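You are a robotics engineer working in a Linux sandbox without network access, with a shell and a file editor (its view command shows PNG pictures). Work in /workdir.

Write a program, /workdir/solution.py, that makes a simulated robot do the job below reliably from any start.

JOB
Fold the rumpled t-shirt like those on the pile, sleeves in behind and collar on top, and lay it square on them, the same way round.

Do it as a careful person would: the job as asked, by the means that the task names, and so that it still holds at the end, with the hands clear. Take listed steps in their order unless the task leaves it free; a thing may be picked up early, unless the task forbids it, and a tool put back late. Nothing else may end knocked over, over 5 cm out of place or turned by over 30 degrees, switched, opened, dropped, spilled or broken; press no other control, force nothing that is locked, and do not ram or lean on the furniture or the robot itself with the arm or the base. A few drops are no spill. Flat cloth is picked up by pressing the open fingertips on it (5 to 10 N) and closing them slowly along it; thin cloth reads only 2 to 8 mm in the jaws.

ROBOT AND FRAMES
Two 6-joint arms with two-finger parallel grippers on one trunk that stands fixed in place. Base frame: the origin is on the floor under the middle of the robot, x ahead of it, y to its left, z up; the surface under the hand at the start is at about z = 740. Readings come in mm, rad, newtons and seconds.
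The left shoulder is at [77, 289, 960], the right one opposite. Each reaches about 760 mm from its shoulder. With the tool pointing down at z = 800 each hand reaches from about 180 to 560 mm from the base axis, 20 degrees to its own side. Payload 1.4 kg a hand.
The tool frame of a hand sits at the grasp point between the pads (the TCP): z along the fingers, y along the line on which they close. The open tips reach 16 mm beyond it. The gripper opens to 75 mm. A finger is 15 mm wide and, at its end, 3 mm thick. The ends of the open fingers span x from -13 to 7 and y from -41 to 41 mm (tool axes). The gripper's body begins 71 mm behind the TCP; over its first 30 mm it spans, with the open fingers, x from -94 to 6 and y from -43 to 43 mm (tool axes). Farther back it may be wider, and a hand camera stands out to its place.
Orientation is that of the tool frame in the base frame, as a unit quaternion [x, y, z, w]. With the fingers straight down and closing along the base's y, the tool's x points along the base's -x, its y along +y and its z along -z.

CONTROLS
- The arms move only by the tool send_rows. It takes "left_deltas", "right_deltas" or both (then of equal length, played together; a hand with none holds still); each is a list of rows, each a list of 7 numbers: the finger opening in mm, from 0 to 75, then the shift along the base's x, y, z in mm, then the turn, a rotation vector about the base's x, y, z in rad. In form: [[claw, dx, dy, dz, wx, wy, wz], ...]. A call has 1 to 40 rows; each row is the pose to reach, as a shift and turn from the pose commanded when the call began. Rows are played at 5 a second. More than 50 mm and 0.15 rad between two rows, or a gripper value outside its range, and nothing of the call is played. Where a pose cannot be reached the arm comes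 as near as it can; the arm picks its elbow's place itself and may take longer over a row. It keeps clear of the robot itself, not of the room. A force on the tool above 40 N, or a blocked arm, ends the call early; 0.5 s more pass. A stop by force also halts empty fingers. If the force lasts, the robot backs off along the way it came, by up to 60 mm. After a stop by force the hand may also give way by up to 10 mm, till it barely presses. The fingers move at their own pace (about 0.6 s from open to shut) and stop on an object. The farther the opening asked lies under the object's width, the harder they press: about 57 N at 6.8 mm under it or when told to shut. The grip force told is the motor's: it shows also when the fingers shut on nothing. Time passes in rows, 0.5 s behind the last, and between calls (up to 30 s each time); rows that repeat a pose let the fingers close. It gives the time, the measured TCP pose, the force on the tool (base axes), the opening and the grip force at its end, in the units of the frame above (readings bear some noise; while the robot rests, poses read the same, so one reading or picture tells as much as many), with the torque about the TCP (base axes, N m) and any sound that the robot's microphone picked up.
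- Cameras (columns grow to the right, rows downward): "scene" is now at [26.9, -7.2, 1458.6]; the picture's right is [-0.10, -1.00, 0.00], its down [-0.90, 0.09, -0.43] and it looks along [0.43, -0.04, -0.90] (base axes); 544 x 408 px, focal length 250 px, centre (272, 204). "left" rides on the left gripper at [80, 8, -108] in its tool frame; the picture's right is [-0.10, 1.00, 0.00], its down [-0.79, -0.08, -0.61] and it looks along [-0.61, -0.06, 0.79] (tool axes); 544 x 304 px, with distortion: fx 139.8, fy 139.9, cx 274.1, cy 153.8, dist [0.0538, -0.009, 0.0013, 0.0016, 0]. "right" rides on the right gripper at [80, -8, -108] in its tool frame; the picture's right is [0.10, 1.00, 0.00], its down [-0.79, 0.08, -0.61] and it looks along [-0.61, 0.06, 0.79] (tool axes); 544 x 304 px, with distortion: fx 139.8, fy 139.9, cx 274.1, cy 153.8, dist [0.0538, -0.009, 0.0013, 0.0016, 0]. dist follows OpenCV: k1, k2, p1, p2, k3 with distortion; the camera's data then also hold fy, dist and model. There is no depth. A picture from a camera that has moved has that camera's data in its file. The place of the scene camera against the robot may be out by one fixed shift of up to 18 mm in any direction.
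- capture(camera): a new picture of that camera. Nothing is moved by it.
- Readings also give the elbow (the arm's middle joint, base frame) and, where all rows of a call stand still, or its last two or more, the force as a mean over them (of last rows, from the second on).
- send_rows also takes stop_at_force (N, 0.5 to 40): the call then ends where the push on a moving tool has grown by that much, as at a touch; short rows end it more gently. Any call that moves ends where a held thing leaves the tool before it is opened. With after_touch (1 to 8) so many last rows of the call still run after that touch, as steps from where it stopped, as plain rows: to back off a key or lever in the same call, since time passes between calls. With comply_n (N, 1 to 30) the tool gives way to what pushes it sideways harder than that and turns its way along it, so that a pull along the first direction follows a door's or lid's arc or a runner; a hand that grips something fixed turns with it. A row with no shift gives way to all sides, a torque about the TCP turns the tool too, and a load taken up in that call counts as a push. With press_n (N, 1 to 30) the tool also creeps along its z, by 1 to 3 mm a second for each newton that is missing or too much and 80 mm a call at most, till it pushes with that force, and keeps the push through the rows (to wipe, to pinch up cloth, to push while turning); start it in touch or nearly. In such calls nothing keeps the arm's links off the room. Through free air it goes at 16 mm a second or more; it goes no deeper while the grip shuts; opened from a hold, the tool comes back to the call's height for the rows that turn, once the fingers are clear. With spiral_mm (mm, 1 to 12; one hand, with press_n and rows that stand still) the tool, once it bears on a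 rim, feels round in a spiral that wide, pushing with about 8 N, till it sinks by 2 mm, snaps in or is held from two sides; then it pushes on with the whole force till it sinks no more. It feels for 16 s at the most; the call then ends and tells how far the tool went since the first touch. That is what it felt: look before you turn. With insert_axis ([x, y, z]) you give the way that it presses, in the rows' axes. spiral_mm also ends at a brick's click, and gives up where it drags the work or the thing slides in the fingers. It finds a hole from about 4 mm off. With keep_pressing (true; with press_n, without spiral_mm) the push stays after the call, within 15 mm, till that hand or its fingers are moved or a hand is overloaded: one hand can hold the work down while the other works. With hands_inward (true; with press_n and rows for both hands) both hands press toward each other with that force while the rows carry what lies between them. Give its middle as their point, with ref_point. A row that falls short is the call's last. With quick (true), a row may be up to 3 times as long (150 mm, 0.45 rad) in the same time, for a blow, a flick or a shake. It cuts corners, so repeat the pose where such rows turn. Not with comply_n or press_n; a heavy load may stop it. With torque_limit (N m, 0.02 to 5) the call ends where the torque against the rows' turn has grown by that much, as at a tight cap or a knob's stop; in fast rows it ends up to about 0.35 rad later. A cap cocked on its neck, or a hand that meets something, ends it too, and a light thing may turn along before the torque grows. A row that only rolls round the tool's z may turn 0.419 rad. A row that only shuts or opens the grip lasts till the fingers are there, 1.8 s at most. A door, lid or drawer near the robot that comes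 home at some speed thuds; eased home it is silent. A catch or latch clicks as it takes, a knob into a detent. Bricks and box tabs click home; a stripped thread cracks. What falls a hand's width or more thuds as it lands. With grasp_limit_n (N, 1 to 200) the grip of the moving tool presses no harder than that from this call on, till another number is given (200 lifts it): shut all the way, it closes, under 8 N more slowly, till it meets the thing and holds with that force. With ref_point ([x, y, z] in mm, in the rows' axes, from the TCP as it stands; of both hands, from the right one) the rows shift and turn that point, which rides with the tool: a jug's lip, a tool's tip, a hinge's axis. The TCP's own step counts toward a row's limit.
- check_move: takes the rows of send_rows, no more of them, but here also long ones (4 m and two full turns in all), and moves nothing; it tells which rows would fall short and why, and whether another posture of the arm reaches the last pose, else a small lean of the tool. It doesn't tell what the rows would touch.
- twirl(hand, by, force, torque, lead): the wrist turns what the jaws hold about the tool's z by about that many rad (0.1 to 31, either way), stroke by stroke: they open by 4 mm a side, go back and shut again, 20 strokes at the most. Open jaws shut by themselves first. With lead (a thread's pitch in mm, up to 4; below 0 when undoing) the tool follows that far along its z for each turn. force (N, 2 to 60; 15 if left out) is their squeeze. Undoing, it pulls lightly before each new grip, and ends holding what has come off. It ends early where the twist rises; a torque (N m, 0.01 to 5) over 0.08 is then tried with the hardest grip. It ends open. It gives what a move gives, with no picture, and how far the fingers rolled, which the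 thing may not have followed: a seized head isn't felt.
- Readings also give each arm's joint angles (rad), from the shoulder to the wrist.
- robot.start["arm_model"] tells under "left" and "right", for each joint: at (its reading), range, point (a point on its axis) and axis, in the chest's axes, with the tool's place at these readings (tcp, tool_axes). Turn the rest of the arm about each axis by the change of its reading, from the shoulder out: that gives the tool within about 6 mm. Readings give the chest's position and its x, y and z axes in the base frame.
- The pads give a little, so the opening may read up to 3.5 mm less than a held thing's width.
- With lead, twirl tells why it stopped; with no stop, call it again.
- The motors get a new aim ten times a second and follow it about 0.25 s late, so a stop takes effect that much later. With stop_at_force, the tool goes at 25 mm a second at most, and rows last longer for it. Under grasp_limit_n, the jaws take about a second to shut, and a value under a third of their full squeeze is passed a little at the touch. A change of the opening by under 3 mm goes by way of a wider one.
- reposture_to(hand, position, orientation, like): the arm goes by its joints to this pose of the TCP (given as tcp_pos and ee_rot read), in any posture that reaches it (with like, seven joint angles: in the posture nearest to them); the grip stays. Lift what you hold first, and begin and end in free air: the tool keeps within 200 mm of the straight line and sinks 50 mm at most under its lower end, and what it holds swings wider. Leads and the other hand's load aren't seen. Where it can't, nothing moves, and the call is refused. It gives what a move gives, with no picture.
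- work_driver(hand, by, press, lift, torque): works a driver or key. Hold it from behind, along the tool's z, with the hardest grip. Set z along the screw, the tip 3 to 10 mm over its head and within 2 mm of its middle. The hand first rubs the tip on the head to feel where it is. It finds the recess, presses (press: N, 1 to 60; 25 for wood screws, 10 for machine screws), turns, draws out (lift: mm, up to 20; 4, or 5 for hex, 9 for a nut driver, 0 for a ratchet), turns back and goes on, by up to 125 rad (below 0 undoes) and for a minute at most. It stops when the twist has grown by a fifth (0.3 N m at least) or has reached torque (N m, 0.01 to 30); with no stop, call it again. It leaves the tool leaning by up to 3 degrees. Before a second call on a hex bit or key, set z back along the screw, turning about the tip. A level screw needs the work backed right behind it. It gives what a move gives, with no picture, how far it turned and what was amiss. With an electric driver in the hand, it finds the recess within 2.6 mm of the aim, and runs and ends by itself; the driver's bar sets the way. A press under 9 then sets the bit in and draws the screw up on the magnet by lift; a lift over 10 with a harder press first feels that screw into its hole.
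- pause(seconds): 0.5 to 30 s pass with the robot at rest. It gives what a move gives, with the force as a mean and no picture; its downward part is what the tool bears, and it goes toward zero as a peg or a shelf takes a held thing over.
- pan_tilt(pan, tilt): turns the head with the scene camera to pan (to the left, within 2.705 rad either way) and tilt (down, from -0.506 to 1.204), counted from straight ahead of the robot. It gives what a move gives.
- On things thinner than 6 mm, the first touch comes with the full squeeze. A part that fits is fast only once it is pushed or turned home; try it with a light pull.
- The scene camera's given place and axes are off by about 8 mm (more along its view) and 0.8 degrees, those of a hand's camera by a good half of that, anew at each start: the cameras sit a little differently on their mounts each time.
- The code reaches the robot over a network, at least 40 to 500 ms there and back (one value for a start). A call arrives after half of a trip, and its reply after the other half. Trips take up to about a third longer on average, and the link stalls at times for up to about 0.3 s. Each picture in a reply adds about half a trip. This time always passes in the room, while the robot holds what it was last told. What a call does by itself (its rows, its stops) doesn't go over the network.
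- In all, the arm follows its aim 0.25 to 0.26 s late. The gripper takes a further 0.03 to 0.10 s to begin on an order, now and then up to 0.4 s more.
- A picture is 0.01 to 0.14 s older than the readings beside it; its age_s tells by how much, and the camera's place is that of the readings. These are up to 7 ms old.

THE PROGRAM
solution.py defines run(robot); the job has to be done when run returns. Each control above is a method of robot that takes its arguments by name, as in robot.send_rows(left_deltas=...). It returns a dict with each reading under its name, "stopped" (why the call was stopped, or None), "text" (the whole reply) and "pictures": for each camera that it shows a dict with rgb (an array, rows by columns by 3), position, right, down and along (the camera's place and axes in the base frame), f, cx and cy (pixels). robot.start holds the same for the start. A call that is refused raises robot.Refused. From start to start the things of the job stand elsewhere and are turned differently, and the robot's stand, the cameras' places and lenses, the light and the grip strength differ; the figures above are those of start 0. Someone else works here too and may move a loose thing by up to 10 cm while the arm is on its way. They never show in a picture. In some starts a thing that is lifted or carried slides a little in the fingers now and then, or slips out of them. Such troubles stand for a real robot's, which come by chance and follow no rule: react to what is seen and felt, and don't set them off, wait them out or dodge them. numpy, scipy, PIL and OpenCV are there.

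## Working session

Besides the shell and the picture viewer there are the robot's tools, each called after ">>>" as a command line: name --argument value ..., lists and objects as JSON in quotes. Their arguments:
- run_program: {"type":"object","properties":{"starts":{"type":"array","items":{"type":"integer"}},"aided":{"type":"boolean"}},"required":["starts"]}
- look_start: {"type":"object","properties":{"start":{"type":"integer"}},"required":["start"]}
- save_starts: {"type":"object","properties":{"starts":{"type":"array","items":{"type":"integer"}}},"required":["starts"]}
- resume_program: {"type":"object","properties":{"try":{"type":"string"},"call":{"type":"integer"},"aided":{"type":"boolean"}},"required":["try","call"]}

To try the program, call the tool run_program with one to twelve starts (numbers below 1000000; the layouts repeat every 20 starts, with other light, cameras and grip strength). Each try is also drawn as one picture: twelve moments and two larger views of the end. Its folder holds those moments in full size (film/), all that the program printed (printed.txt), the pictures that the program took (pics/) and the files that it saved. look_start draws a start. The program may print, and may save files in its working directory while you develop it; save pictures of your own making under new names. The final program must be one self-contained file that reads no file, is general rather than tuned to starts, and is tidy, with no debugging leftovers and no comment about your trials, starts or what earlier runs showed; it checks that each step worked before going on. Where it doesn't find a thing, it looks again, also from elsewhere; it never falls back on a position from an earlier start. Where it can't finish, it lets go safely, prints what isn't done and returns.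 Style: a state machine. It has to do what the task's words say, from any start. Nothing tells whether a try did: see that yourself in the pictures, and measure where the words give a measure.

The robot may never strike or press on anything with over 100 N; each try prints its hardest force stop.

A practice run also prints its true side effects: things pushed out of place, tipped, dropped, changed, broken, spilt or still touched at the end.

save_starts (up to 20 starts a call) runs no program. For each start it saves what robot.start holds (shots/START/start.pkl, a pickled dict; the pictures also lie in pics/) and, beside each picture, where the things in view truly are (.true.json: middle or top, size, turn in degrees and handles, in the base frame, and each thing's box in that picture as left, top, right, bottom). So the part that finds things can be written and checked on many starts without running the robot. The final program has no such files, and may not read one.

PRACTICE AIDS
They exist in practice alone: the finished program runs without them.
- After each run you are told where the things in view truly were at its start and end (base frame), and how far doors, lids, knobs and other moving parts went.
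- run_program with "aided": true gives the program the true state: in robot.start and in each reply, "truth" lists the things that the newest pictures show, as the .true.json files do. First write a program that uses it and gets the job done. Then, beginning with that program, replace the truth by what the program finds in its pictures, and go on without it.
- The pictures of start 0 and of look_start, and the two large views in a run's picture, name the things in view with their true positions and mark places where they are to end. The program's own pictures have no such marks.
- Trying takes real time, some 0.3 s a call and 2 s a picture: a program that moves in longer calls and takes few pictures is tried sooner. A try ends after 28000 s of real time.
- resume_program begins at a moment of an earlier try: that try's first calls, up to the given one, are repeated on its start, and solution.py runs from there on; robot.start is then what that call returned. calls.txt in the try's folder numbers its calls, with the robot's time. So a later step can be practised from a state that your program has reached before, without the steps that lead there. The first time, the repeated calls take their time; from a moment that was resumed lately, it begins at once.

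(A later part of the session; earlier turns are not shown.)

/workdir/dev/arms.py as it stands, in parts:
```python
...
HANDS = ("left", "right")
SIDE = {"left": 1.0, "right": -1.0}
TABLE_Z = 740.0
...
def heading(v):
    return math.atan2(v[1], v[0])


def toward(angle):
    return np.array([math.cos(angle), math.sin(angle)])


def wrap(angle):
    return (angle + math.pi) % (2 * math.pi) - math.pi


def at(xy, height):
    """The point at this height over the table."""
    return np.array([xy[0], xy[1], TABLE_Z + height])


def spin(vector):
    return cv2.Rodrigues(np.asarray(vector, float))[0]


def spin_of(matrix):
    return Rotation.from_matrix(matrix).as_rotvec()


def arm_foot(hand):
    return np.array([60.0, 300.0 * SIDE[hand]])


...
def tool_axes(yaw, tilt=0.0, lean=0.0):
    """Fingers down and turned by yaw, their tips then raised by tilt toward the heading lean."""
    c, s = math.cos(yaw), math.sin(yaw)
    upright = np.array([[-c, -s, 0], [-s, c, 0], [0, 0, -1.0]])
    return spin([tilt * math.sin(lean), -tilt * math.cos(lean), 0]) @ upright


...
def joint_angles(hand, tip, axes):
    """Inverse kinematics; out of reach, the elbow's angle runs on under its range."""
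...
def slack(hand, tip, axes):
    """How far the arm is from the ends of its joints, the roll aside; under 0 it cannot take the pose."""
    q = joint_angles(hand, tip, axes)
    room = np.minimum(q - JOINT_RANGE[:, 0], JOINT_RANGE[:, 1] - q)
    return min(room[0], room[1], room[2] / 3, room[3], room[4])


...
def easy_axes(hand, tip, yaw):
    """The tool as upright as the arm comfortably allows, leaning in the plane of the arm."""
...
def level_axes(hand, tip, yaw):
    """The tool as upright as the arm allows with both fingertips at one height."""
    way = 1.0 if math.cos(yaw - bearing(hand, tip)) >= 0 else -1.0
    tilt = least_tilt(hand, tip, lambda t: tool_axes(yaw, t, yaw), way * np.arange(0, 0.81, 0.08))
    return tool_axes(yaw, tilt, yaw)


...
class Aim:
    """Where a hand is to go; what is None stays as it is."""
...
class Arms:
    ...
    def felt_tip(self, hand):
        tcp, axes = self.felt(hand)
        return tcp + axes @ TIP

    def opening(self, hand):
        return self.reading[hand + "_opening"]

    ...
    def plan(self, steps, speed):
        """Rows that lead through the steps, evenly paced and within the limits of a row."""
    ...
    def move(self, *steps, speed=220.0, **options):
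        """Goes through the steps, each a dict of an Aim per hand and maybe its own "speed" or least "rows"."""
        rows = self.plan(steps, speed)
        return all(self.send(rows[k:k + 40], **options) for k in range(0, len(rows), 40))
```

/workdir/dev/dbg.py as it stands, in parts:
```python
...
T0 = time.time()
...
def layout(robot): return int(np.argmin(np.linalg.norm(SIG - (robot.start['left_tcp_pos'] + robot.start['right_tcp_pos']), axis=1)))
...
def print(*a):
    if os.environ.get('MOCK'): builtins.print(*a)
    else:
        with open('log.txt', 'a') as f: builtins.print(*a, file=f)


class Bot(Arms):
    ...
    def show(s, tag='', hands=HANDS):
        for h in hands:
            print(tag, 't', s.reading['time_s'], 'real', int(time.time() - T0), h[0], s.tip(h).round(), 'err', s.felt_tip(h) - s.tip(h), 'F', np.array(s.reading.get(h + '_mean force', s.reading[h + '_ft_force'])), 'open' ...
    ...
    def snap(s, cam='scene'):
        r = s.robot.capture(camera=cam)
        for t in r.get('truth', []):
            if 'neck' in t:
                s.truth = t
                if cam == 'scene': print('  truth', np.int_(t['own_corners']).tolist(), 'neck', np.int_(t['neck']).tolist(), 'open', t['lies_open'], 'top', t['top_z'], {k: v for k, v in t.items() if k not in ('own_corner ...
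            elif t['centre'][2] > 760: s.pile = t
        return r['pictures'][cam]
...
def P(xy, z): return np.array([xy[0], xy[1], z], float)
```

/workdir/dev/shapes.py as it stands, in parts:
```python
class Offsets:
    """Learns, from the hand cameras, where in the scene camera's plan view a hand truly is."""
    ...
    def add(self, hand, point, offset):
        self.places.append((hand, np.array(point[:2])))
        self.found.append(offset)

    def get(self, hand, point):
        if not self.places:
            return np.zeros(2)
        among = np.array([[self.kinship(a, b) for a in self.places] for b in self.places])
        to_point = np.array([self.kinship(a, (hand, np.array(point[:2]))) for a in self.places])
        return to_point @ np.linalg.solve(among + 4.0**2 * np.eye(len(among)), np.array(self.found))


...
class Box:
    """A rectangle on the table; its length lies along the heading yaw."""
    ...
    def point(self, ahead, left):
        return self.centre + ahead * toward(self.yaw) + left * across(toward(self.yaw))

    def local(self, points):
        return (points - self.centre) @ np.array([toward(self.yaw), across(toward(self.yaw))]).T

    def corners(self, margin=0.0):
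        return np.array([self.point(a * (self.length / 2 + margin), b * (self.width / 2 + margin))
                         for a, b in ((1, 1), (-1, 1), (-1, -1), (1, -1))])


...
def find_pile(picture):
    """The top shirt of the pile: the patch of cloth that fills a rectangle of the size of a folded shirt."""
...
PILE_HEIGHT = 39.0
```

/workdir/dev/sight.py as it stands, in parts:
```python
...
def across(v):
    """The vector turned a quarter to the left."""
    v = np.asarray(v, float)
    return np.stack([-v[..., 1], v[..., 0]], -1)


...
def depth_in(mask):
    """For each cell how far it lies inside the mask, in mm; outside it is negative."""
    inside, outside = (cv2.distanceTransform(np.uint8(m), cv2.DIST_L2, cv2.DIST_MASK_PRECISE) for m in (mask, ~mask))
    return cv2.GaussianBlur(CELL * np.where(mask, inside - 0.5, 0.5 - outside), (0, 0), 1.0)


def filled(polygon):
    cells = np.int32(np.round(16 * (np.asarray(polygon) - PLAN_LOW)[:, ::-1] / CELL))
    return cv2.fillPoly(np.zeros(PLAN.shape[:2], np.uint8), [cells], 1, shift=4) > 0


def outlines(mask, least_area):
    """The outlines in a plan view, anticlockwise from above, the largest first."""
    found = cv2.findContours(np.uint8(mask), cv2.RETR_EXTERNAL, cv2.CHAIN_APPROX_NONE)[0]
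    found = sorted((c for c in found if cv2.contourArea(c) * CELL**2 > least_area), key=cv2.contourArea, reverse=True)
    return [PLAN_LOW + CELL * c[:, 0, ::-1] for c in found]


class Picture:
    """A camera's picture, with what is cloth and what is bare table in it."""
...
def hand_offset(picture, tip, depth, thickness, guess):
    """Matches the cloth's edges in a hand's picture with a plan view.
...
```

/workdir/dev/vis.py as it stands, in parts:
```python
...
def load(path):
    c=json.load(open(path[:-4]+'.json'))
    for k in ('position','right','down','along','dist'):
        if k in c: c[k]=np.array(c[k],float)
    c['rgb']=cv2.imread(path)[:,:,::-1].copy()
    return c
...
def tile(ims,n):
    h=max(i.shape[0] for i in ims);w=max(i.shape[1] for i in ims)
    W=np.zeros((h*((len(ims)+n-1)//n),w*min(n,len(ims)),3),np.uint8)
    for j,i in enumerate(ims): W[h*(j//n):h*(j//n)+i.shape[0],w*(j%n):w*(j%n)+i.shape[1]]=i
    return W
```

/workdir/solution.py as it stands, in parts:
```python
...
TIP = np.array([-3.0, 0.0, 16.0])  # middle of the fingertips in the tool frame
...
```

```bash
cd /workdir; cat > dev/ops.py <<'E'
class Fail(Exception): pass
class Job:
    def __init__(s, robot, dry=False):
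        s.b = Bot(robot); s.off = Offsets(); s.dry = dry; s.pile = None
    def mv(s, *a, **k):
        if not s.b.move(*a, **k): raise Fail(s.b.reading['stopped'])
    def R(s, h, xy, height): return at(np.asarray(xy) - s.off.get(h, xy), height)
    def look(s, pile=True):
        s.b.move({h: Aim([230, 560 * SIDE[h], 1010.], 0.3 * SIDE[h], 62) for h in HANDS}, speed=235)
        if s.dry: return
        s.pic = Picture(s.b.snap()); m = s.pic.plan(s.pic.cloth, 4, -1) > 0
        if pile: s.pile = find_pile(s.pic) or s.pile
        o = outlines(m & ~filled(s.pile.corners(45)), 15000)
        if o: s.outline = o[0]; s.depth = depth_in(filled(s.outline))
        print('LOOK t', s.b.reading['time_s'], 'real', int(time.time() - T0))
    def pinch(s, spots, floor=0, op=62, see=True, up=35):
        b = s.b; H = list(spots); floor += 70 * s.dry
        A = lambda hs, gr=None, **k: {**k, **{h: Aim(s.R(h, spots[h][0], floor + (hs[h] if isinstance(hs, dict) else hs)) - sag[h], grip=gr, axes=level_axes(h, s.R(h, spots[h][0], floor + 10), spots[h][1])) for h in H}}
        sag = {h: np.zeros(3) for h in H}
        s.mv(A(130, op), A(55, op), speed=235)
        for h in H:
            tip = b.felt_tip(h); sag[h] = np.array([*(tip - b.tip(h))[:2], 0])
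            if not s.dry:
                pic = Picture(b.snap(h))
                if see:
                    o, q = hand_offset(pic, tip, s.depth, 4, s.off.get(h, tip)); print('  reg', h, 'guess', s.off.get(h, tip), o, round(q, 2))
                    if q > 0.75: s.off.add(h, tip, o)
        s.mv(A(0), speed=110); b.show('press', H)
        s.mv(A({h: min(18, b.felt_tip(h)[2] - TABLE_Z - floor) - 7 for h in H}), {h: Aim(grip=0) for h in H}); b.show('closed', H)
        s.mv(A(up), speed=80); b.show('up', H)
        if not s.dry and not all(b.opening(h) > 0.7 for h in H): raise Fail('empty')
    def let_go(s, way, hands=HANDS, far=40):
        b = s.b; w = np.array([*way, 0.]) * far
        s.mv({h: Aim(grip=24) for h in hands}, {'speed': 120, **{h: Aim(b.tip(h) + w, axes=b.turn[h]) for h in hands}}, {h: Aim(b.tip(h) + w + [0, 0, 110]) for h in hands})
    def fetch(s, slide):
        o = s.outline; row = o[np.abs(o[:, 0] - 280) < 3, 1]; d = 125 if o[:, 0].min() < 205 else 90
        spots = {'left': (np.array([280, row.max() - 35]), 0), 'right': (np.array([280, row.min() + 30]), 0)}
        if row.max() - row.min() < 290:
            x = o[np.argmax(o[:, 1] - 0.5 * o[:, 0])]; row = o[np.abs(o[:, 0] - x[0]) < 3, 1]
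            spots = {'left': (x + [5, -35], 0), 'right': (np.array([x[0], row.min() + 30]), 0)}
        s.pinch(spots, up=25)
        s.mv({h: Aim(s.b.tip(h) + [d, 0, 0]) for h in HANDS}); s.let_go([0, 0])
    def spread(s, hem, hem_yaw, sh, span=590, drag=0):
        b = s.b; s.pinch({'left': (sh, -1.57), 'right': (hem, hem_yaw)})
        y = max(s.pile.corners()[:, 1].max() + 90, -270)
        W = lambda x, h, less=0, **k: {**k, 'left': Aim(at([x, y + span - less], h), -1.4), 'right': Aim(at([x, y], h + 20 * (h > 200)), -1.4)}
        s.mv({'left': Aim([330, y + 450, 950], -1.4), 'right': Aim([520, y, 950], -1.3)}, W(380, 460, 25), W(300, 590), W(225, 575, speed=120), {'rows': 2},
             W(300, 530), W(485 + drag, 400), W(640 + drag, 250), W(735, 120), W(745, 45), speed=210)
        b.show('laid'); s.let_go([0, 0])
    def sides(s, hem, sh, yaw, turn=119, tight=0, skew=-0.1, x0=300, low=14):
        b = s.b; s.pinch({'left': (sh, yaw), 'right': (hem, yaw)})
        span = np.linalg.norm(b.tip('left') - b.tip('right')) + tight
        o = np.array([x0, max(s.pile.corners()[:, 1].max() + 110, -260)]); e = toward(skew)
        W = lambda x, h, **k: {**k, 'left': Aim(at(o + x * e + span * across(e), h), skew - 1.5), 'right': Aim(at(o + x * e, h), skew - 1.5)}
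        s.mv(W(200, 250), W(110, 500), W(-10, 500, speed=150), {'rows': 2}, W(90, 440), W(253 + turn - 110, 340), W(253 + turn, 232), W(232, 232), W(10, low + 15, speed=170), W(-8, low, speed=100), speed=210)
        b.show('laid'); s.let_go(-e)
    def halve(s, near, far, yaw, lay, reach=670, hang=335):
        b = s.b; s.pinch({'left': (near, yaw), 'right': (far, yaw)})
        mid = (b.tip('left') + b.tip('right'))[:2] / 2; span = np.linalg.norm(b.tip('left') - b.tip('right')) - 4
        def W(c, a, h, hl=0, **k):
            n = across(toward(a)) * span / 2
            return {**k, 'left': Aim(at(c + n, h + hl), a - 1.5), 'right': Aim(at(c - n, h), a - 1.5)}
        e = toward(lay); L = np.array([295., 0])
        while np.linalg.norm(L - arm_foot('left')) < reach and np.linalg.norm(L + (hang + 10) * e - arm_foot('left')) < 735: L[1] -= 5
        c = L - across(e) * span / 2; print('lay', L, c)
        s.mv(W(mid, yaw + 1.57, 330), W(mid + [50, -50], (yaw + 1.57 + lay) / 2, hang + 70), W(c + (hang + 10) * e, lay, hang + 70, speed=180), {'rows': 2})
        b.show('hang')
        if not s.dry: b.snap(); b.snap('right')
        s.mv(W(c + (hang - 20) * e, lay, hang + 25), W(c + 150 * e, lay, 210), W(c + 15 * e, lay, 70, -20), W(c, lay, 54, -30, speed=100), speed=170)
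        b.show('laid'); s.let_go(-e)
        s.packet = Box(c + s.off.get('right', c) + (352 / 2 - 22) * e, lay, 352, 278)
    def pull(s, mode):
        b = s.b; p, g = s.packet, s.pile; da = wrap(g.yaw + 0.026 - p.yaw); d = g.point(6, 0) - p.centre
        f = toward(heading(d) - da / 2); e = np.clip(17000 * da / np.linalg.norm(d), -110, 110)
        q = p.centre - e * across(f); inset = 18 if mode == 'across' else 24
        while (np.abs(p.local(q + f)) < [p.length / 2 - inset, p.width / 2 - inset]).all(): q = q + f
        loc = p.local(q); print('pull', d, da, 'at', loc)
        yaw = p.yaw if mode == 'across' else p.yaw - 1.57
        s.pinch({'right': (q, yaw)}, floor=PILE_HEIGHT - 2, op=66, see=False, up=20)
        steps = []
        for t in np.linspace(0, 1, 5)[1:]:
            bx = Box(p.centre + t * np.linalg.norm(d) * toward(heading(d) - (1 - t) * da / 2), p.yaw + t * da, 0, 0)
            steps.append({'right': Aim(s.R('right', bx.point(*loc) - 20 * f * (mode == 'across'), PILE_HEIGHT + 16 + 70 * s.dry), yaw + t * da)})
        s.mv(*steps, speed=100); b.show('pulled', ['right']); s.let_go(f, ['right'])
E
cat > dev/e.py <<'E'
def run(robot):
    global TABLE_Z
    k = layout(robot); j = Job(robot, True); j.pile = Box(np.array([450., -540]), 0, 342, 271); A = np.array
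    robot.pan_tilt(pan=0, tilt=1.0); j.look()
    if os.environ.get('MOCK'):
        j.spread(A([600., -290]), -0.78, A([265., 95])); j.look()
        j.sides(A([470., -240]), A([470., 360]), -1.57); j.look()
    sk = [0, -0.1, -0.2][k % 3]; e = toward(sk); o = A([290, [-260, -170][k // 3]]) + 304 * across(e)
    j.halve(o, o + 230 * e, sk, [0, 0.18, 0.35][k % 3]); j.look()
    j.pull('across')
E
cat > dev/mk.sh <<'E'
cd /workdir; cat dev/arms.py dev/sight.py dev/shapes.py dev/dbg.py dev/ops.py dev/e.py > solution.py; MOCK=1 python3 dev/mock.py "$@" 2>&1 | grep -E "unreach|JUMP|FAST|TIME|Error|line|^lay"; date
E
cat > dev/mock.py <<'E'
import pickle,json,sys,importlib.util,numpy as np
from scipy.spatial.transform import Rotation as R
class Robot:
    class Refused(Exception): pass
    def __init__(s,k):
        s.start=pickle.load(open(f'/workdir/shots/{k}/start.pkl','rb'));s.start['truth']=json.load(open(f'/workdir/shots/{k}/pics/000_scene.true.json'))['things'];s.t=0;s.now=dict(s.start)
    def send_rows(s,**k):
        for h in('left','right'):
            if h+'_deltas' in k:
                a=np.array([[0]*7]+k[h+'_deltas']);d=np.linalg.norm(np.diff(a[:,1:4],axis=0),axis=1).max();n=len(a)-1
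                if d>50: print('TOO FAST',d)
                s.now[h+'_tcp_pos']=list(s.now[h+'_tcp_pos']+a[-1,1:4]);s.now[h+'_ee_rot']=list((R.from_rotvec(a[-1,4:])*R.from_quat(s.now[h+'_ee_rot'])).as_quat())
        s.t+=n*0.2+0.5
        return {**s.now,'time_s':round(s.t,1)}
    def __getattr__(s,n): return lambda **k:s.now
sp=importlib.util.spec_from_file_location('s','/workdir/solution.py');m=importlib.util.module_from_spec(sp);sp.loader.exec_module(m)
for k in sys.argv[1:]: r=Robot(int(k));m.run(r);print('TIME',r.t)
E
sh dev/mk.sh 0 2 4
```

```text
  JUMP left [ 245.4  320.  1319.1] [-39.6  -6.    9.7 -12.4 -39.2   6.3]
  JUMP left [ 243.5  320.  1318.7] [39.4 -4.5  7.5 -7.3 39.  -6.1]
  unreachable left [ 244.6  320.  1303.2] -1.22 [-171.9  -40.4  117.2 -158.1   88.   105.6]
  unreachable left [ 245.4  320.  1302.7] -1.25 [-171.2  -37.4  109.5 -159.5   87.3  105.7]
  JUMP left [ 246.3  320.  1302.2] [ 177.1  -18.   -10.6  209.4    2.5 -179.9]
  unreachable right [ 239.5 -270.  1326.3] -1.12 [ 176.2  -41.9  120.3 -152.4   90.6 -102.8]
  JUMP right [ 243.8 -270.  1323.7] [-179.1  -21.4   -8.3  183.1   -0.5  179.9]
lay [ 295. -155.] [ 295. -268.]
TIME 82.10000000000002
  JUMP left [ 245.4  320.  1319.1] [-39.6  -6.    9.7 -12.4 -39.2   6.3]
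  JUMP left [ 243.5  320.  1318.7] [39.4 -4.5  7.5 -7.3 39.  -6.1]
  unreachable left [ 244.6  320.  1303.2] -1.22 [-171.9  -40.4  117.2 -158.1   88.   105.6]
  unreachable left [ 245.4  320.  1302.7] -1.25 [-171.2  -37.4  109.5 -159.5   87.3  105.7]
  JUMP left [ 246.3  320.  1302.2] [ 177.1  -18.   -10.6  209.4    2.5 -179.9]
  unreachable right [ 239.5 -270.  1326.3] -1.12 [ 176.2  -41.9  120.3 -152.4   90.6 -102.8]
  JUMP right [ 243.8 -270.  1323.7] [-179.1  -21.4   -8.3  183.1   -0.5  179.9]
lay [ 295. -300.] [ 333.7 -406.1]
TIME 81.90000000000002
  JUMP left [ 245.4  320.  1319.1] [-39.6  -6.    9.7 -12.4 -39.2   6.3]
  JUMP left [ 243.5  320.  1318.7] [39.4 -4.5  7.5 -7.3 39.  -6.1]
  unreachable left [ 244.6  320.  1303.2] -1.22 [-171.9  -40.4  117.2 -158.1   88.   105.6]
  unreachable left [ 245.4  320.  1302.7] -1.25 [-171.2  -37.4  109.5 -159.5   87.3  105.7]
  JUMP left [ 246.3  320.  1302.2] [ 177.1  -18.   -10.6  209.4    2.5 -179.9]
  unreachable right [ 239.5 -270.  1326.3] -1.12 [ 176.2  -41.9  120.3 -152.4   90.6 -102.8]
  JUMP right [ 243.8 -270.  1323.7] [-179.1  -21.4   -8.3  183.1   -0.5  179.9]
lay [ 295. -225.] [ 315.2 -336.2]
TIME 82.50000000000001
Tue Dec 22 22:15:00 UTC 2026
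```

```bash
cd /workdir; python3 - <<'E'
s=open('dev/ops.py').read()
s=s.replace("y = max(s.pile.corners()[:, 1].max() + 90, -270)","y = -175")
s=s.replace("W(300, 590), W(225, 575, speed=120), {'rows': 2},\n             W(300, 530), W(485 + drag, 400), W(640 + drag, 250), W(735, 120), W(745, 45)","W(320, 590), W(262, 570, speed=120), {'rows': 2},\n             W(310, 520), W(505 + drag, 390), W(660 + drag, 240), W(745, 120), W(750, 45)")
open('dev/ops.py','w').write(s)
E
sh dev/mk.sh 0 1 2 3 4 5
```

```text
lay [ 295. -155.] [ 295. -268.]
TIME 79.30000000000001
lay [ 295. -225.] [ 315.2 -336.2]
TIME 78.9
lay [ 295. -300.] [ 333.7 -406.1]
TIME 79.10000000000002
lay [ 295. -155.] [ 295. -268.]
TIME 80.30000000000001
lay [ 295. -225.] [ 315.2 -336.2]
TIME 79.7
lay [ 295. -300.] [ 333.7 -406.1]
TIME 79.90000000000002
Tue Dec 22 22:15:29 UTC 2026
```

>>> run_program --starts '[0,1,2,3,4,5]' --aided true

```text
start 0: the program ran to its end; ended at 31 s after 16 calls; force stops 0; side effects: none; picture: runs/010_start0/film.png
truly, at the start (base frame, mm): blue t-shirt middle [454.0, 0.0, 753.0], its own corners (two of the hem, then the upper outer ends) [[685.0, 111.0, 742.0], [616.0, -321.0, 742.0], [287.0, -79.0, 741.0], [340.0, -78.0, 751.0]], the middle of its top edge [347.0, 169.0, 747.0], 46% lying open
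truly, at the end (base frame, mm): blue t-shirt middle [454.0, 0.0, 753.0], its own corners (two of the hem, then the upper outer ends) [[685.0, 111.0, 742.0], [616.0, -321.0, 742.0], [287.0, -79.0, 741.0], [340.0, -78.0, 751.0]], the middle of its top edge [347.0, 169.0, 747.0], 46% lying open; folded blue t-shirt middle [506.0, -534.0, 769.0], turned -92.0 degrees; folded blue t-shirt middle [511.0, -545.0, 749.0], turned -95.0 degrees

start 1: the program ran to its end; ended at 34 s after 16 calls; force stops 0; side effects: none; picture: runs/010_start1/film.png
truly, at the start (base frame, mm): blue t-shirt middle [454.0, 5.0, 753.0], its own corners (two of the hem, then the upper outer ends) [[681.0, 125.0, 742.0], [627.0, -310.0, 742.0], [290.0, -80.0, 741.0], [342.0, -77.0, 751.0]], the middle of its top edge [340.0, 170.0, 747.0], 46% lying open
truly, at the end (base frame, mm): blue t-shirt middle [454.0, 5.0, 753.0], its own corners (two of the hem, then the upper outer ends) [[681.0, 125.0, 742.0], [627.0, -310.0, 742.0], [290.0, -80.0, 741.0], [342.0, -77.0, 751.0]], the middle of its top edge [340.0, 170.0, 747.0], 46% lying open; folded blue t-shirt middle [446.0, -553.0, 769.0], turned -94.0 degrees; folded blue t-shirt middle [451.0, -566.0, 749.0], turned -96.0 degrees

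start 2: the program ran to its end; ended at 43 s after 16 calls; force stops 0; side effects: none; picture: runs/010_start2/film.png
truly, at the start (base frame, mm): blue t-shirt middle [424.0, 10.0, 753.0], its own corners (two of the hem, then the upper outer ends) [[649.0, 134.0, 742.0], [603.0, -302.0, 742.0], [262.0, -78.0, 741.0], [314.0, -74.0, 751.0]], the middle of its top edge [308.0, 173.0, 747.0], 46% lying open
truly, at the end (base frame, mm): blue t-shirt middle [424.0, 10.0, 753.0], its own corners (two of the hem, then the upper outer ends) [[649.0, 134.0, 742.0], [603.0, -302.0, 742.0], [262.0, -78.0, 741.0], [314.0, -74.0, 751.0]], the middle of its top edge [308.0, 173.0, 747.0], 46% lying open; folded blue t-shirt middle [437.0, -541.0, 769.0], turned -85.0 degrees; folded blue t-shirt middle [442.0, -544.0, 749.0], turned -88.0 degrees

start 3: the program crashed; ended at 9 s after 3 calls; force stops 0; side effects: none; picture: runs/010_start3/film.png
truly, at the start (base frame, mm): blue t-shirt middle [385.0, 79.0, 753.0], its own corners (two of the hem, then the upper outer ends) [[630.0, 154.0, 742.0], [496.0, -263.0, 742.0], [208.0, 26.0, 741.0], [260.0, 20.0, 751.0]], the middle of its top edge [304.0, 262.0, 747.0], 46% lying open; folded blue t-shirt middle [393.0, -491.0, 769.0], turned -93.0 degrees
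truly, at the end (base frame, mm): blue t-shirt middle [385.0, 79.0, 753.0], its own corners (two of the hem, then the upper outer ends) [[630.0, 154.0, 742.0], [496.0, -263.0, 742.0], [208.0, 26.0, 741.0], [260.0, 20.0, 751.0]], the middle of its top edge [304.0, 262.0, 747.0], 46% lying open
Traceback (most recent call last):
  File "solution.py", line 601, in run
    j.halve(o, o + 230 * e, sk, [0, 0.18, 0.35][k % 3]); j.look()
    ~~~~~~~^^^^^^^^^^^^^^^^^^^^^^^^^^^^^^^^^^^^^^^^^^^^
  File "solution.py", line 566, in halve
    b = s.b; s.pinch({'left': (near, yaw), 'right': (far, yaw)})
             ~~~~~~~^^^^^^^^^^^^^^^^^^^^^^^^^^^^^^^^^^^^^^^^^^^^
  File "solution.py", line 528, in pinch
    s.mv(A(130, op), A(55, op), speed=235)
    ~~~~^^^^^^^^^^^^^^^^^^^^^^^^^^^^^^^^^^
  File "solution.py", line 514, in mv
    if not s.b.move(*a, **k): raise Fail(s.b.reading['stopped'])
                              ^^^^^^^^^^^^^^^^^^^^^^^^^^^^^^^^^^
<run_path>.Fail: stopped in row 17 (left hand): the arm was blocked (arm near the other arm); the commanded pose is now the measured one

start 4: the program crashed; ended at 9 s after 3 calls; force stops 0; side effects: none; picture: runs/010_start4/film.png
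truly, at the start (base frame, mm): blue t-shirt middle [421.0, 9.0, 753.0], its own corners (two of the hem, then the upper outer ends) [[653.0, 118.0, 742.0], [579.0, -314.0, 742.0], [253.0, -68.0, 741.0], [305.0, -68.0, 751.0]], the middle of its top edge [315.0, 179.0, 747.0], 46% lying open
truly, at the end (base frame, mm): blue t-shirt middle [421.0, 9.0, 753.0], its own corners (two of the hem, then the upper outer ends) [[653.0, 118.0, 742.0], [579.0, -314.0, 742.0], [253.0, -68.0, 741.0], [305.0, -68.0, 751.0]], the middle of its top edge [315.0, 179.0, 747.0], 46% lying open
Traceback (most recent call last):
  File "solution.py", line 601, in run
    j.halve(o, o + 230 * e, sk, [0, 0.18, 0.35][k % 3]); j.look()
    ~~~~~~~^^^^^^^^^^^^^^^^^^^^^^^^^^^^^^^^^^^^^^^^^^^^
  File "solution.py", line 566, in halve
    b = s.b; s.pinch({'left': (near, yaw), 'right': (far, yaw)})
             ~~~~~~~^^^^^^^^^^^^^^^^^^^^^^^^^^^^^^^^^^^^^^^^^^^^
  File "solution.py", line 528, in pinch
    s.mv(A(130, op), A(55, op), speed=235)
    ~~~~^^^^^^^^^^^^^^^^^^^^^^^^^^^^^^^^^^
  File "solution.py", line 514, in mv
    if not s.b.move(*a, **k): raise Fail(s.b.reading['stopped'])
                              ^^^^^^^^^^^^^^^^^^^^^^^^^^^^^^^^^^
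<run_path>.Fail: stopped in row 18 (left hand): the arm was blocked (arm near the other arm); the commanded pose is now the measured one

start 5: the program ran to its end; ended at 43 s after 16 calls; force stops 0; side effects: none; picture: runs/010_start5/film.png
truly, at the start (base frame, mm): blue t-shirt middle [402.0, 6.0, 753.0], its own corners (two of the hem, then the upper outer ends) [[633.0, 118.0, 742.0], [564.0, -315.0, 742.0], [235.0, -73.0, 741.0], [288.0, -72.0, 751.0]], the middle of its top edge [294.0, 175.0, 747.0], 46% lying open; folded blue t-shirt middle [463.0, -537.0, 769.0], turned -76.0 degrees; folded blue t-shirt middle [468.0, -541.0, 749.0], turned -78.0 degrees
truly, at the end (base frame, mm): blue t-shirt middle [402.0, 6.0, 753.0], its own corners (two of the hem, then the upper outer ends) [[633.0, 118.0, 742.0], [564.0, -315.0, 742.0], [235.0, -73.0, 741.0], [288.0, -72.0, 751.0]], the middle of its top edge [294.0, 175.0, 747.0], 46% lying open; folded blue t-shirt middle [463.0, -537.0, 769.0], turned -76.0 degrees; folded blue t-shirt middle [468.0, -541.0, 749.0], turned -78.0 degrees
```

```bash
cd /workdir; grep -E "NOTE|^press|^hang|^laid|stop" runs/010*/log.txt | cut -c10-220
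```

```text
start0/log.txt:  NOTE ['left hand out of reach, approached as far as the arm can: row 15 (row 15: the arm would meet the other arm; short by 22.0 mm and 0.017 rad)', 'right hand out of reach, approached as far a
start0/log.txt:  NOTE ['right hand out of reach, approached as far as the arm can: row 1 (row 1: the arm would meet the other arm; short by 13.0 mm and 0.017 rad)']
start0/log.txt:press t 8.6 real 9 l [285.  66. 926.] err [0. 0. 0.] F [-0.1  0.6  1.5] open 62.0 0.0
start0/log.txt:press t 8.6 real 9 r [508.  21. 934.] err [0. 0. 0.] F [-2.9 -3.1 -0.6] open 61.8 0.1
start0/log.txt:  NOTE ['right hand out of reach, approached as far as the arm can: row 2 (row 2: the arm would meet the other arm; short by 20.0 mm and 0.017 rad)']
start0/log.txt:  NOTE ['right hand out of reach, approached as far as the arm can: row 1 (row 1: the arm would meet the other arm; short by 9.0 mm and 0.017 rad)']
start0/log.txt:  NOTE ['left hand out of reach, approached as far as the arm can: row 1 (row 1: the arm would meet the other arm; short by 34.0 mm and 0.017 rad)']
start0/log.txt:hang t 11.8 real 12 l [292.  52. 869.] err [0. 0. 0.] F [ 0.8  0.1 -2.7] open 0.0 43.2
start0/log.txt:hang t 11.8 real 12 r [518.  34. 918.] err [0. 0. 0.] F [5.9 5.4 0.2] open 0.0 43.8
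start0/log.txt:  NOTE ['left hand out of reach, approached as far as the arm can: row 2 (row 2: the arm would meet the other arm; short by 21.0 mm and 0.07 rad)', 'right hand out of reach, approached as far as t
start0/log.txt:laid t 13.1 real 14 l [317.  32. 893.] err [0. 0. 0.] F [ 0.7 -1.3  1.5] open 0.0 43.6
start0/log.txt:laid t 13.1 real 14 r [527.  -4. 935.] err [0. 0. 0.] F [-1.9 -3.1 -2.2] open 0.0 44.1
start0/log.txt:press t 22.1 real 22 r [ 456. -391.  847.] err [-5.9  3.2  4.5] F [-0.1  0.8  1. ] open 66.0 0.1
start1/log.txt:  NOTE ['left hand out of reach, approached as far as the arm can: row 15 (row 15: the arm would meet the other arm; short by 24.0 mm and 0.017 rad)', 'right hand out of reach, approached as far a
start1/log.txt:  NOTE ['right hand out of reach, approached as far as the arm can: row 1 (row 1: the arm would meet the other arm; short by 14.0 mm and 0.017 rad)']
start1/log.txt:press t 10.0 real 10 l [314.  64. 924.] err [0. 0. 0.] F [-0.1  0.4  1.5] open 61.6 0.0
start1/log.txt:press t 10.0 real 10 r [537.  -2. 934.] err [0. 0. 0.] F [6.2 4.7 0.5] open 61.9 0.1
start1/log.txt:  NOTE ['right hand out of reach, approached as far as the arm can: row 1 (row 1: the arm would meet the other arm; short by 22.0 mm and 0.017 rad)']
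start1/log.txt:  NOTE ['right hand out of reach, approached as far as the arm can: row 3 (row 3: the arm would meet the other arm; short by 15.0 mm and 0.035 rad)']
start1/log.txt:  NOTE ['left hand out of reach, approached as far as the arm can: row 1 (row 1: the arm would meet the other arm; short by 19.0 mm and 0.0 rad)']
start1/log.txt:hang t 14.0 real 14 l [321.  49. 884.] err [0. 0. 0.] F [ 0.2  2.4 -1.2] open 0.0 42.1
start1/log.txt:hang t 14.0 real 14 r [543.  -0. 920.] err [0. 0. 0.] F [ 6.1  2.  -0.2] open 0.0 42.2
start1/log.txt:  NOTE ['left hand out of reach, approached as far as the arm can: row 1 (row 1: the arm would meet the other arm; short by 23.0 mm and 0.07 rad)']
start1/log.txt:laid t 15.2 real 16 l [326.  42. 889.] err [0. 0. 0.] F [-4.2  3.7 -1.1] open 0.0 42.5
start1/log.txt:laid t 15.2 real 16 r [552. -20. 936.] err [0. 0. 0.] F [7.5 3.7 2. ] open 0.0 42.5
start1/log.txt:press t 25.4 real 25 r [ 477. -431.  847.] err [-7.3  7.1  2.6] F [ 6.4 -1.1 -1.1] open 65.7 0.0
start2/log.txt:  NOTE ['left hand out of reach, approached as far as the arm can: row 15 (row 15: the arm would meet the other arm; short by 26.0 mm and 0.035 rad)', 'right hand out of reach, approached as far a
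start2/log.txt:  NOTE ['right hand out of reach, approached as far as the arm can: row 1 (row 1: the arm would meet the other arm; short by 18.0 mm and 0.017 rad)']
start2/log.txt:press t 10.3 real 10 l [344.  62. 927.] err [0. 0. 0.] F [-0.5  0.9  1.9] open 62.1 0.0
start2/log.txt:press t 10.3 real 10 r [559. -36. 943.] err [0. 0. 0.] F [0.2 0.6 1.7] open 62.1 0.2
start2/log.txt:  NOTE ['right hand out of reach, approached as far as the arm can: row 1 (row 1: the arm would meet the other arm; short by 34.0 mm and 0.035 rad)']
start2/log.txt:  NOTE ['right hand out of reach, approached as far as the arm can: row 2 (row 2: the arm would meet the other arm; short by 11.0 mm and 0.017 rad)']
start2/log.txt:  NOTE ['left hand out of reach, approached as far as the arm can: row 2 (row 2: the arm would meet the other arm; short by 36.0 mm and 0.017 rad)']
start2/log.txt:hang t 14.5 real 14 l [347.  45. 918.] err [0. 0. 0.] F [ 1.2 -0.3 -2.4] open 0.0 37.0
start2/log.txt:hang t 14.5 real 14 r [565. -26. 968.] err [0. 0. 0.] F [5.  3.  0.5] open 0.0 39.5
start2/log.txt:laid t 21.6 real 21 l [ 295. -300.  764.] err [-1.1  3.1  3.7] F [-1.9  5.5  0.8] open 0.0 37.3
start2/log.txt:laid t 21.6 real 21 r [ 373. -514.  794.] err [-0.1  3.9  3.6] F [ 4.8 -2.6 -2.2] open 0.0 40.4
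start2/log.txt:press t 34.2 real 32 r [ 515. -472.  847.] err [-5.1  4.1  1.4] F [ 8.7 -2.4 -0.3] open 66.6 0.1
start3/log.txt:  NOTE ['left hand out of reach, approached as far as the arm can: row 17 (row 17: the arm would meet the other arm; short by 13.0 mm and 0.017 rad)', 'right hand out of reach, approached as far a
start3/log.txt:stop t 8.9 real 8 l [283. 179. 948.] err [0. 0. 0.] F [ 3.7 -1.9  0.6] open 62.5 0.0
start3/log.txt:stop t 8.9 real 8 r [484.  56. 947.] err [0. 0. 0.] F [-0.9  0.4 -1.5] open 61.9 0.1
start4/log.txt:  NOTE ['right hand out of reach, approached as far as the arm can: row 17 (row 17: the arm would meet the other arm; short by 12.0 mm and 0.035 rad)', 'stopped in row 18 (left hand): the arm was 
start4/log.txt:stop t 8.5 real 9 l [311. 169. 946.] err [0. 0. 0.] F [ 2.7 -2.1  1. ] open 62.3 0.1
start4/log.txt:stop t 8.5 real 9 r [515.  45. 941.] err [0. 0. 0.] F [5.6 4.9 2. ] open 62.1 0.1
start5/log.txt:  NOTE ['left hand out of reach, approached as far as the arm can: row 16 (row 16: the arm would meet the other arm; short by 5.0 mm and 0.0 rad)']
start5/log.txt:  NOTE ['right hand out of reach, approached as far as the arm can: row 1 (row 1: the arm would meet the other arm; short by 18.0 mm and 0.035 rad)']
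start5/log.txt:press t 9.7 real 10 l [347. 132. 923.] err [0. 0. 0.] F [0.4 0.6 5.3] open 62.1 0.2
start5/log.txt:press t 9.7 real 10 r [577.  77. 931.] err [0. 0. 0.] F [ 5.3  2.  -4.1] open 61.9 0.0
start5/log.txt:  NOTE ['right hand out of reach, approached as far as the arm can: row 1 (row 1: the arm would meet the other arm; short by 31.0 mm and 0.07 rad)']
start5/log.txt:  NOTE ['right hand out of reach, approached as far as the arm can: row 1 (row 1: the arm would meet the other arm; short by 9.0 mm and 0.017 rad)', 'the left forearm leant on something, up to 21 
start5/log.txt:  NOTE ['the left forearm leant on something, up to 12 N']
start5/log.txt:hang t 17.7 real 18 l [ 619. -182. 1145.] err [ -7.6  22.7 -13.1] F [-4.3  4.2 -0.8] open 0.0 45.8
start5/log.txt:hang t 17.7 real 18 r [ 701. -406. 1145.] err [-17.9  17.5   6.3] F [-2.1  0.4  0.5] open 0.0 45.0
start5/log.txt:laid t 22.2 real 23 l [ 295. -300.  764.] err [-7.  26.2 -8.8] F [-2.1  8.6  1.6] open 0.0 45.6
start5/log.txt:laid t 22.2 real 23 r [ 377. -525.  794.] err [-19.3  23.4   7.7] F [ 5.3 -3.8 -1.2] open 0.0 44.9
start5/log.txt:  NOTE ['right hand out of reach, approached as far as the arm can: row 3 (row 3: joint 4 at its end (1 is at the shoulder); short by 31.0 mm and 0.07 rad)']
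start5/log.txt:press t 35.1 real 33 r [ 514. -476.  847.] err [-3.6  0.7 -1.5] F [ 8.7 -3.5  0.6] open 66.1 0.0
```

```bash
cd /workdir; ls runs/010_start0/film; cat > /tmp/a.py <<'E'
import sys;sys.path.insert(0,'dev')
from vis import *
ims=[]
for k,i in((0,3),(2,2),(5,2),(5,5),(5,6),(2,6)):
    ims.append(cv2.imread(sorted(glob.glob(f'runs/010_start{k}/film/*.png')+glob.glob(f'runs/010_start{k}/film/*.jpg'))[i]))
cv2.imwrite('view/a.png',tile(ims,3))
E
python3 /tmp/a.py
```

```text
00_0s.png
01_8s.png
02_8s.png
03_13s.png
04_13s.png
05_19s.png
06_19s.png
07_24s.png
08_24s.png
09_31s.png
10_31s.png
11_31s.png
```

View /workdir/view/a.png

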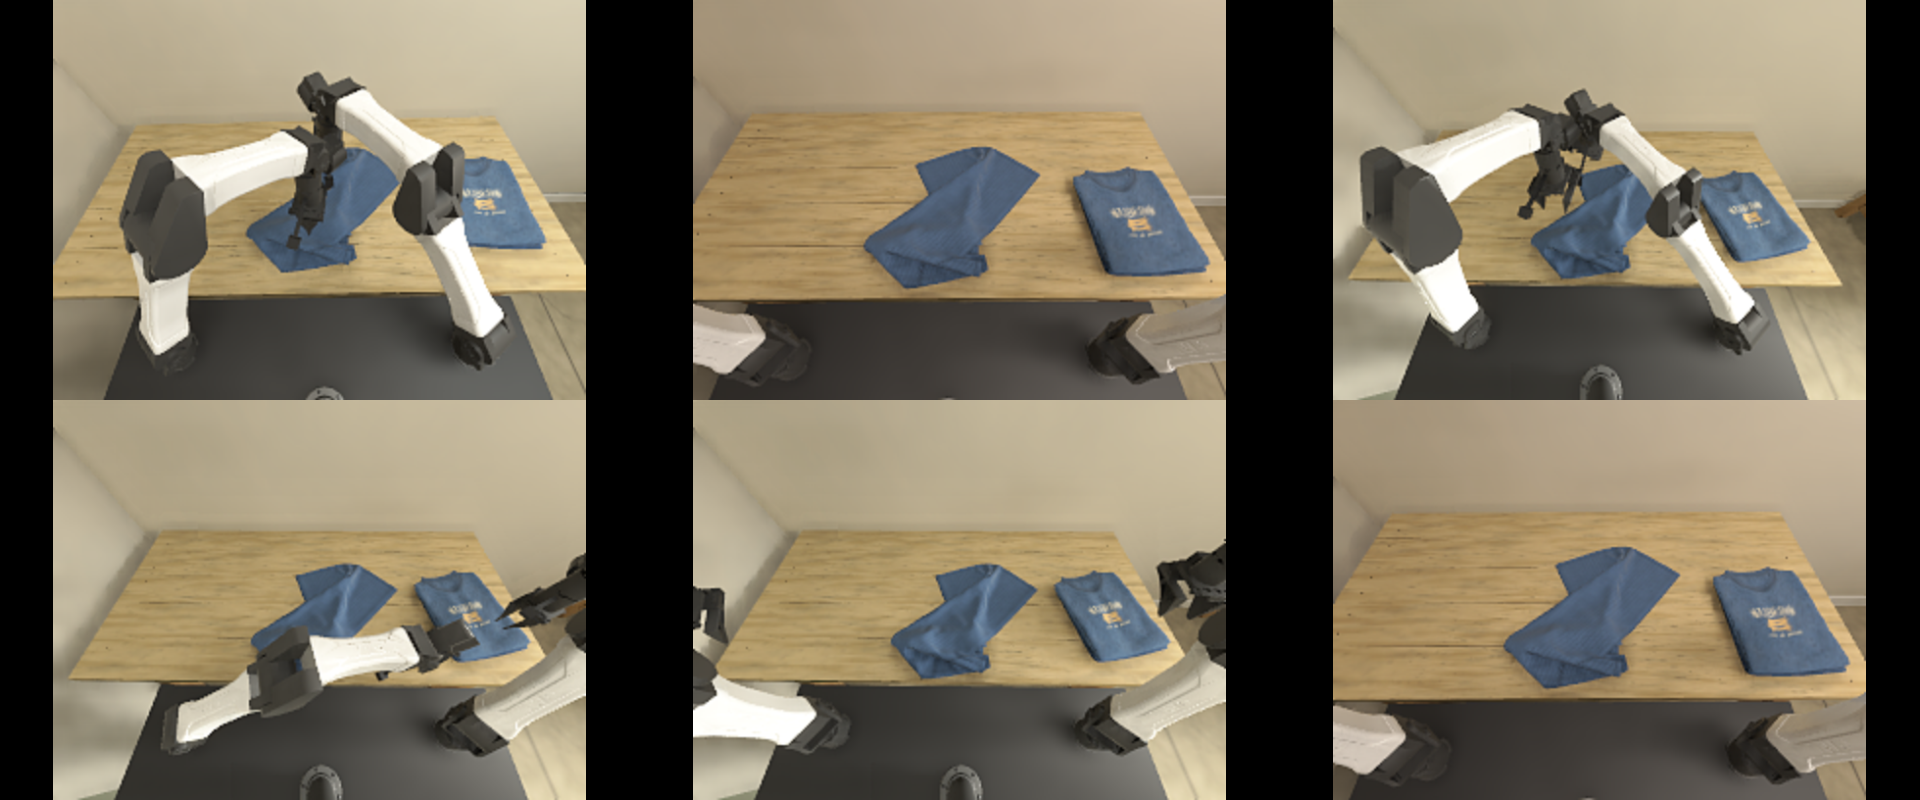

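```bash
cd /workdir; cat > dev/e.py <<'E'
def run(robot):
    import pickle
    k = layout(robot); j = Job(robot, True); b = j.b; rng = np.random.default_rng(k); U = rng.uniform; out = []
    b.move({h: Aim([380, 330 * SIDE[h], 880.], 0, 62) for h in HANDS})
    def ask(P):
        d = {h + '_deltas': [[62., *map(float, tip - ax @ TIP - b.tcp[h]), *map(float, spin_of(ax @ b.turn[h].T))]] for h, (tip, ax) in P.items()}
        r = robot.check_move(**d); out.append((P, r['text'] if isinstance(r, dict) else r))
        if len(out) < 4: print(r)
    while len(out) < 200 and time.time() - T0 < 150 and not os.environ.get('MOCK'):
        if k < 9:
            c = np.array([U(380, 560), U(-250, 120), U(745, 820) if k < 6 else U(800, 1150)]); n = np.array([*across(toward(U(0.6, 1.6) if k < 6 else U(0, 1.4))), 0]) * U(100, 125); P = {}
            for h in HANDS:
                tip = c + SIDE[h] * n; P[h] = (tip, spin([U(-.25, .25), U(-.25, .25), 0]) @ easy_axes(h, tip, U(-1.5, 0.3)))
        else:
            h = HANDS[k % 2]; tip = np.array([U(170, 270), SIDE[h] * U(-100, 700), U(742, 800)]); P = {h: (tip, spin([U(-.2, .2), U(-.3, .4), 0]) @ tool_axes(U(-1.7, 1.7)))}
        if all(slack(h, *p) > 0.04 and abs(joint_angles(h, *p)[5]) < 2 for h, p in P.items()): ask(P)
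    pickle.dump(out, open('chk.pkl', 'wb'))
E
sh dev/mk.sh 0; rm -f chk.pkl
```

```text
TIME 1.7000000000000002
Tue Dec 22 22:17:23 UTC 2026
```

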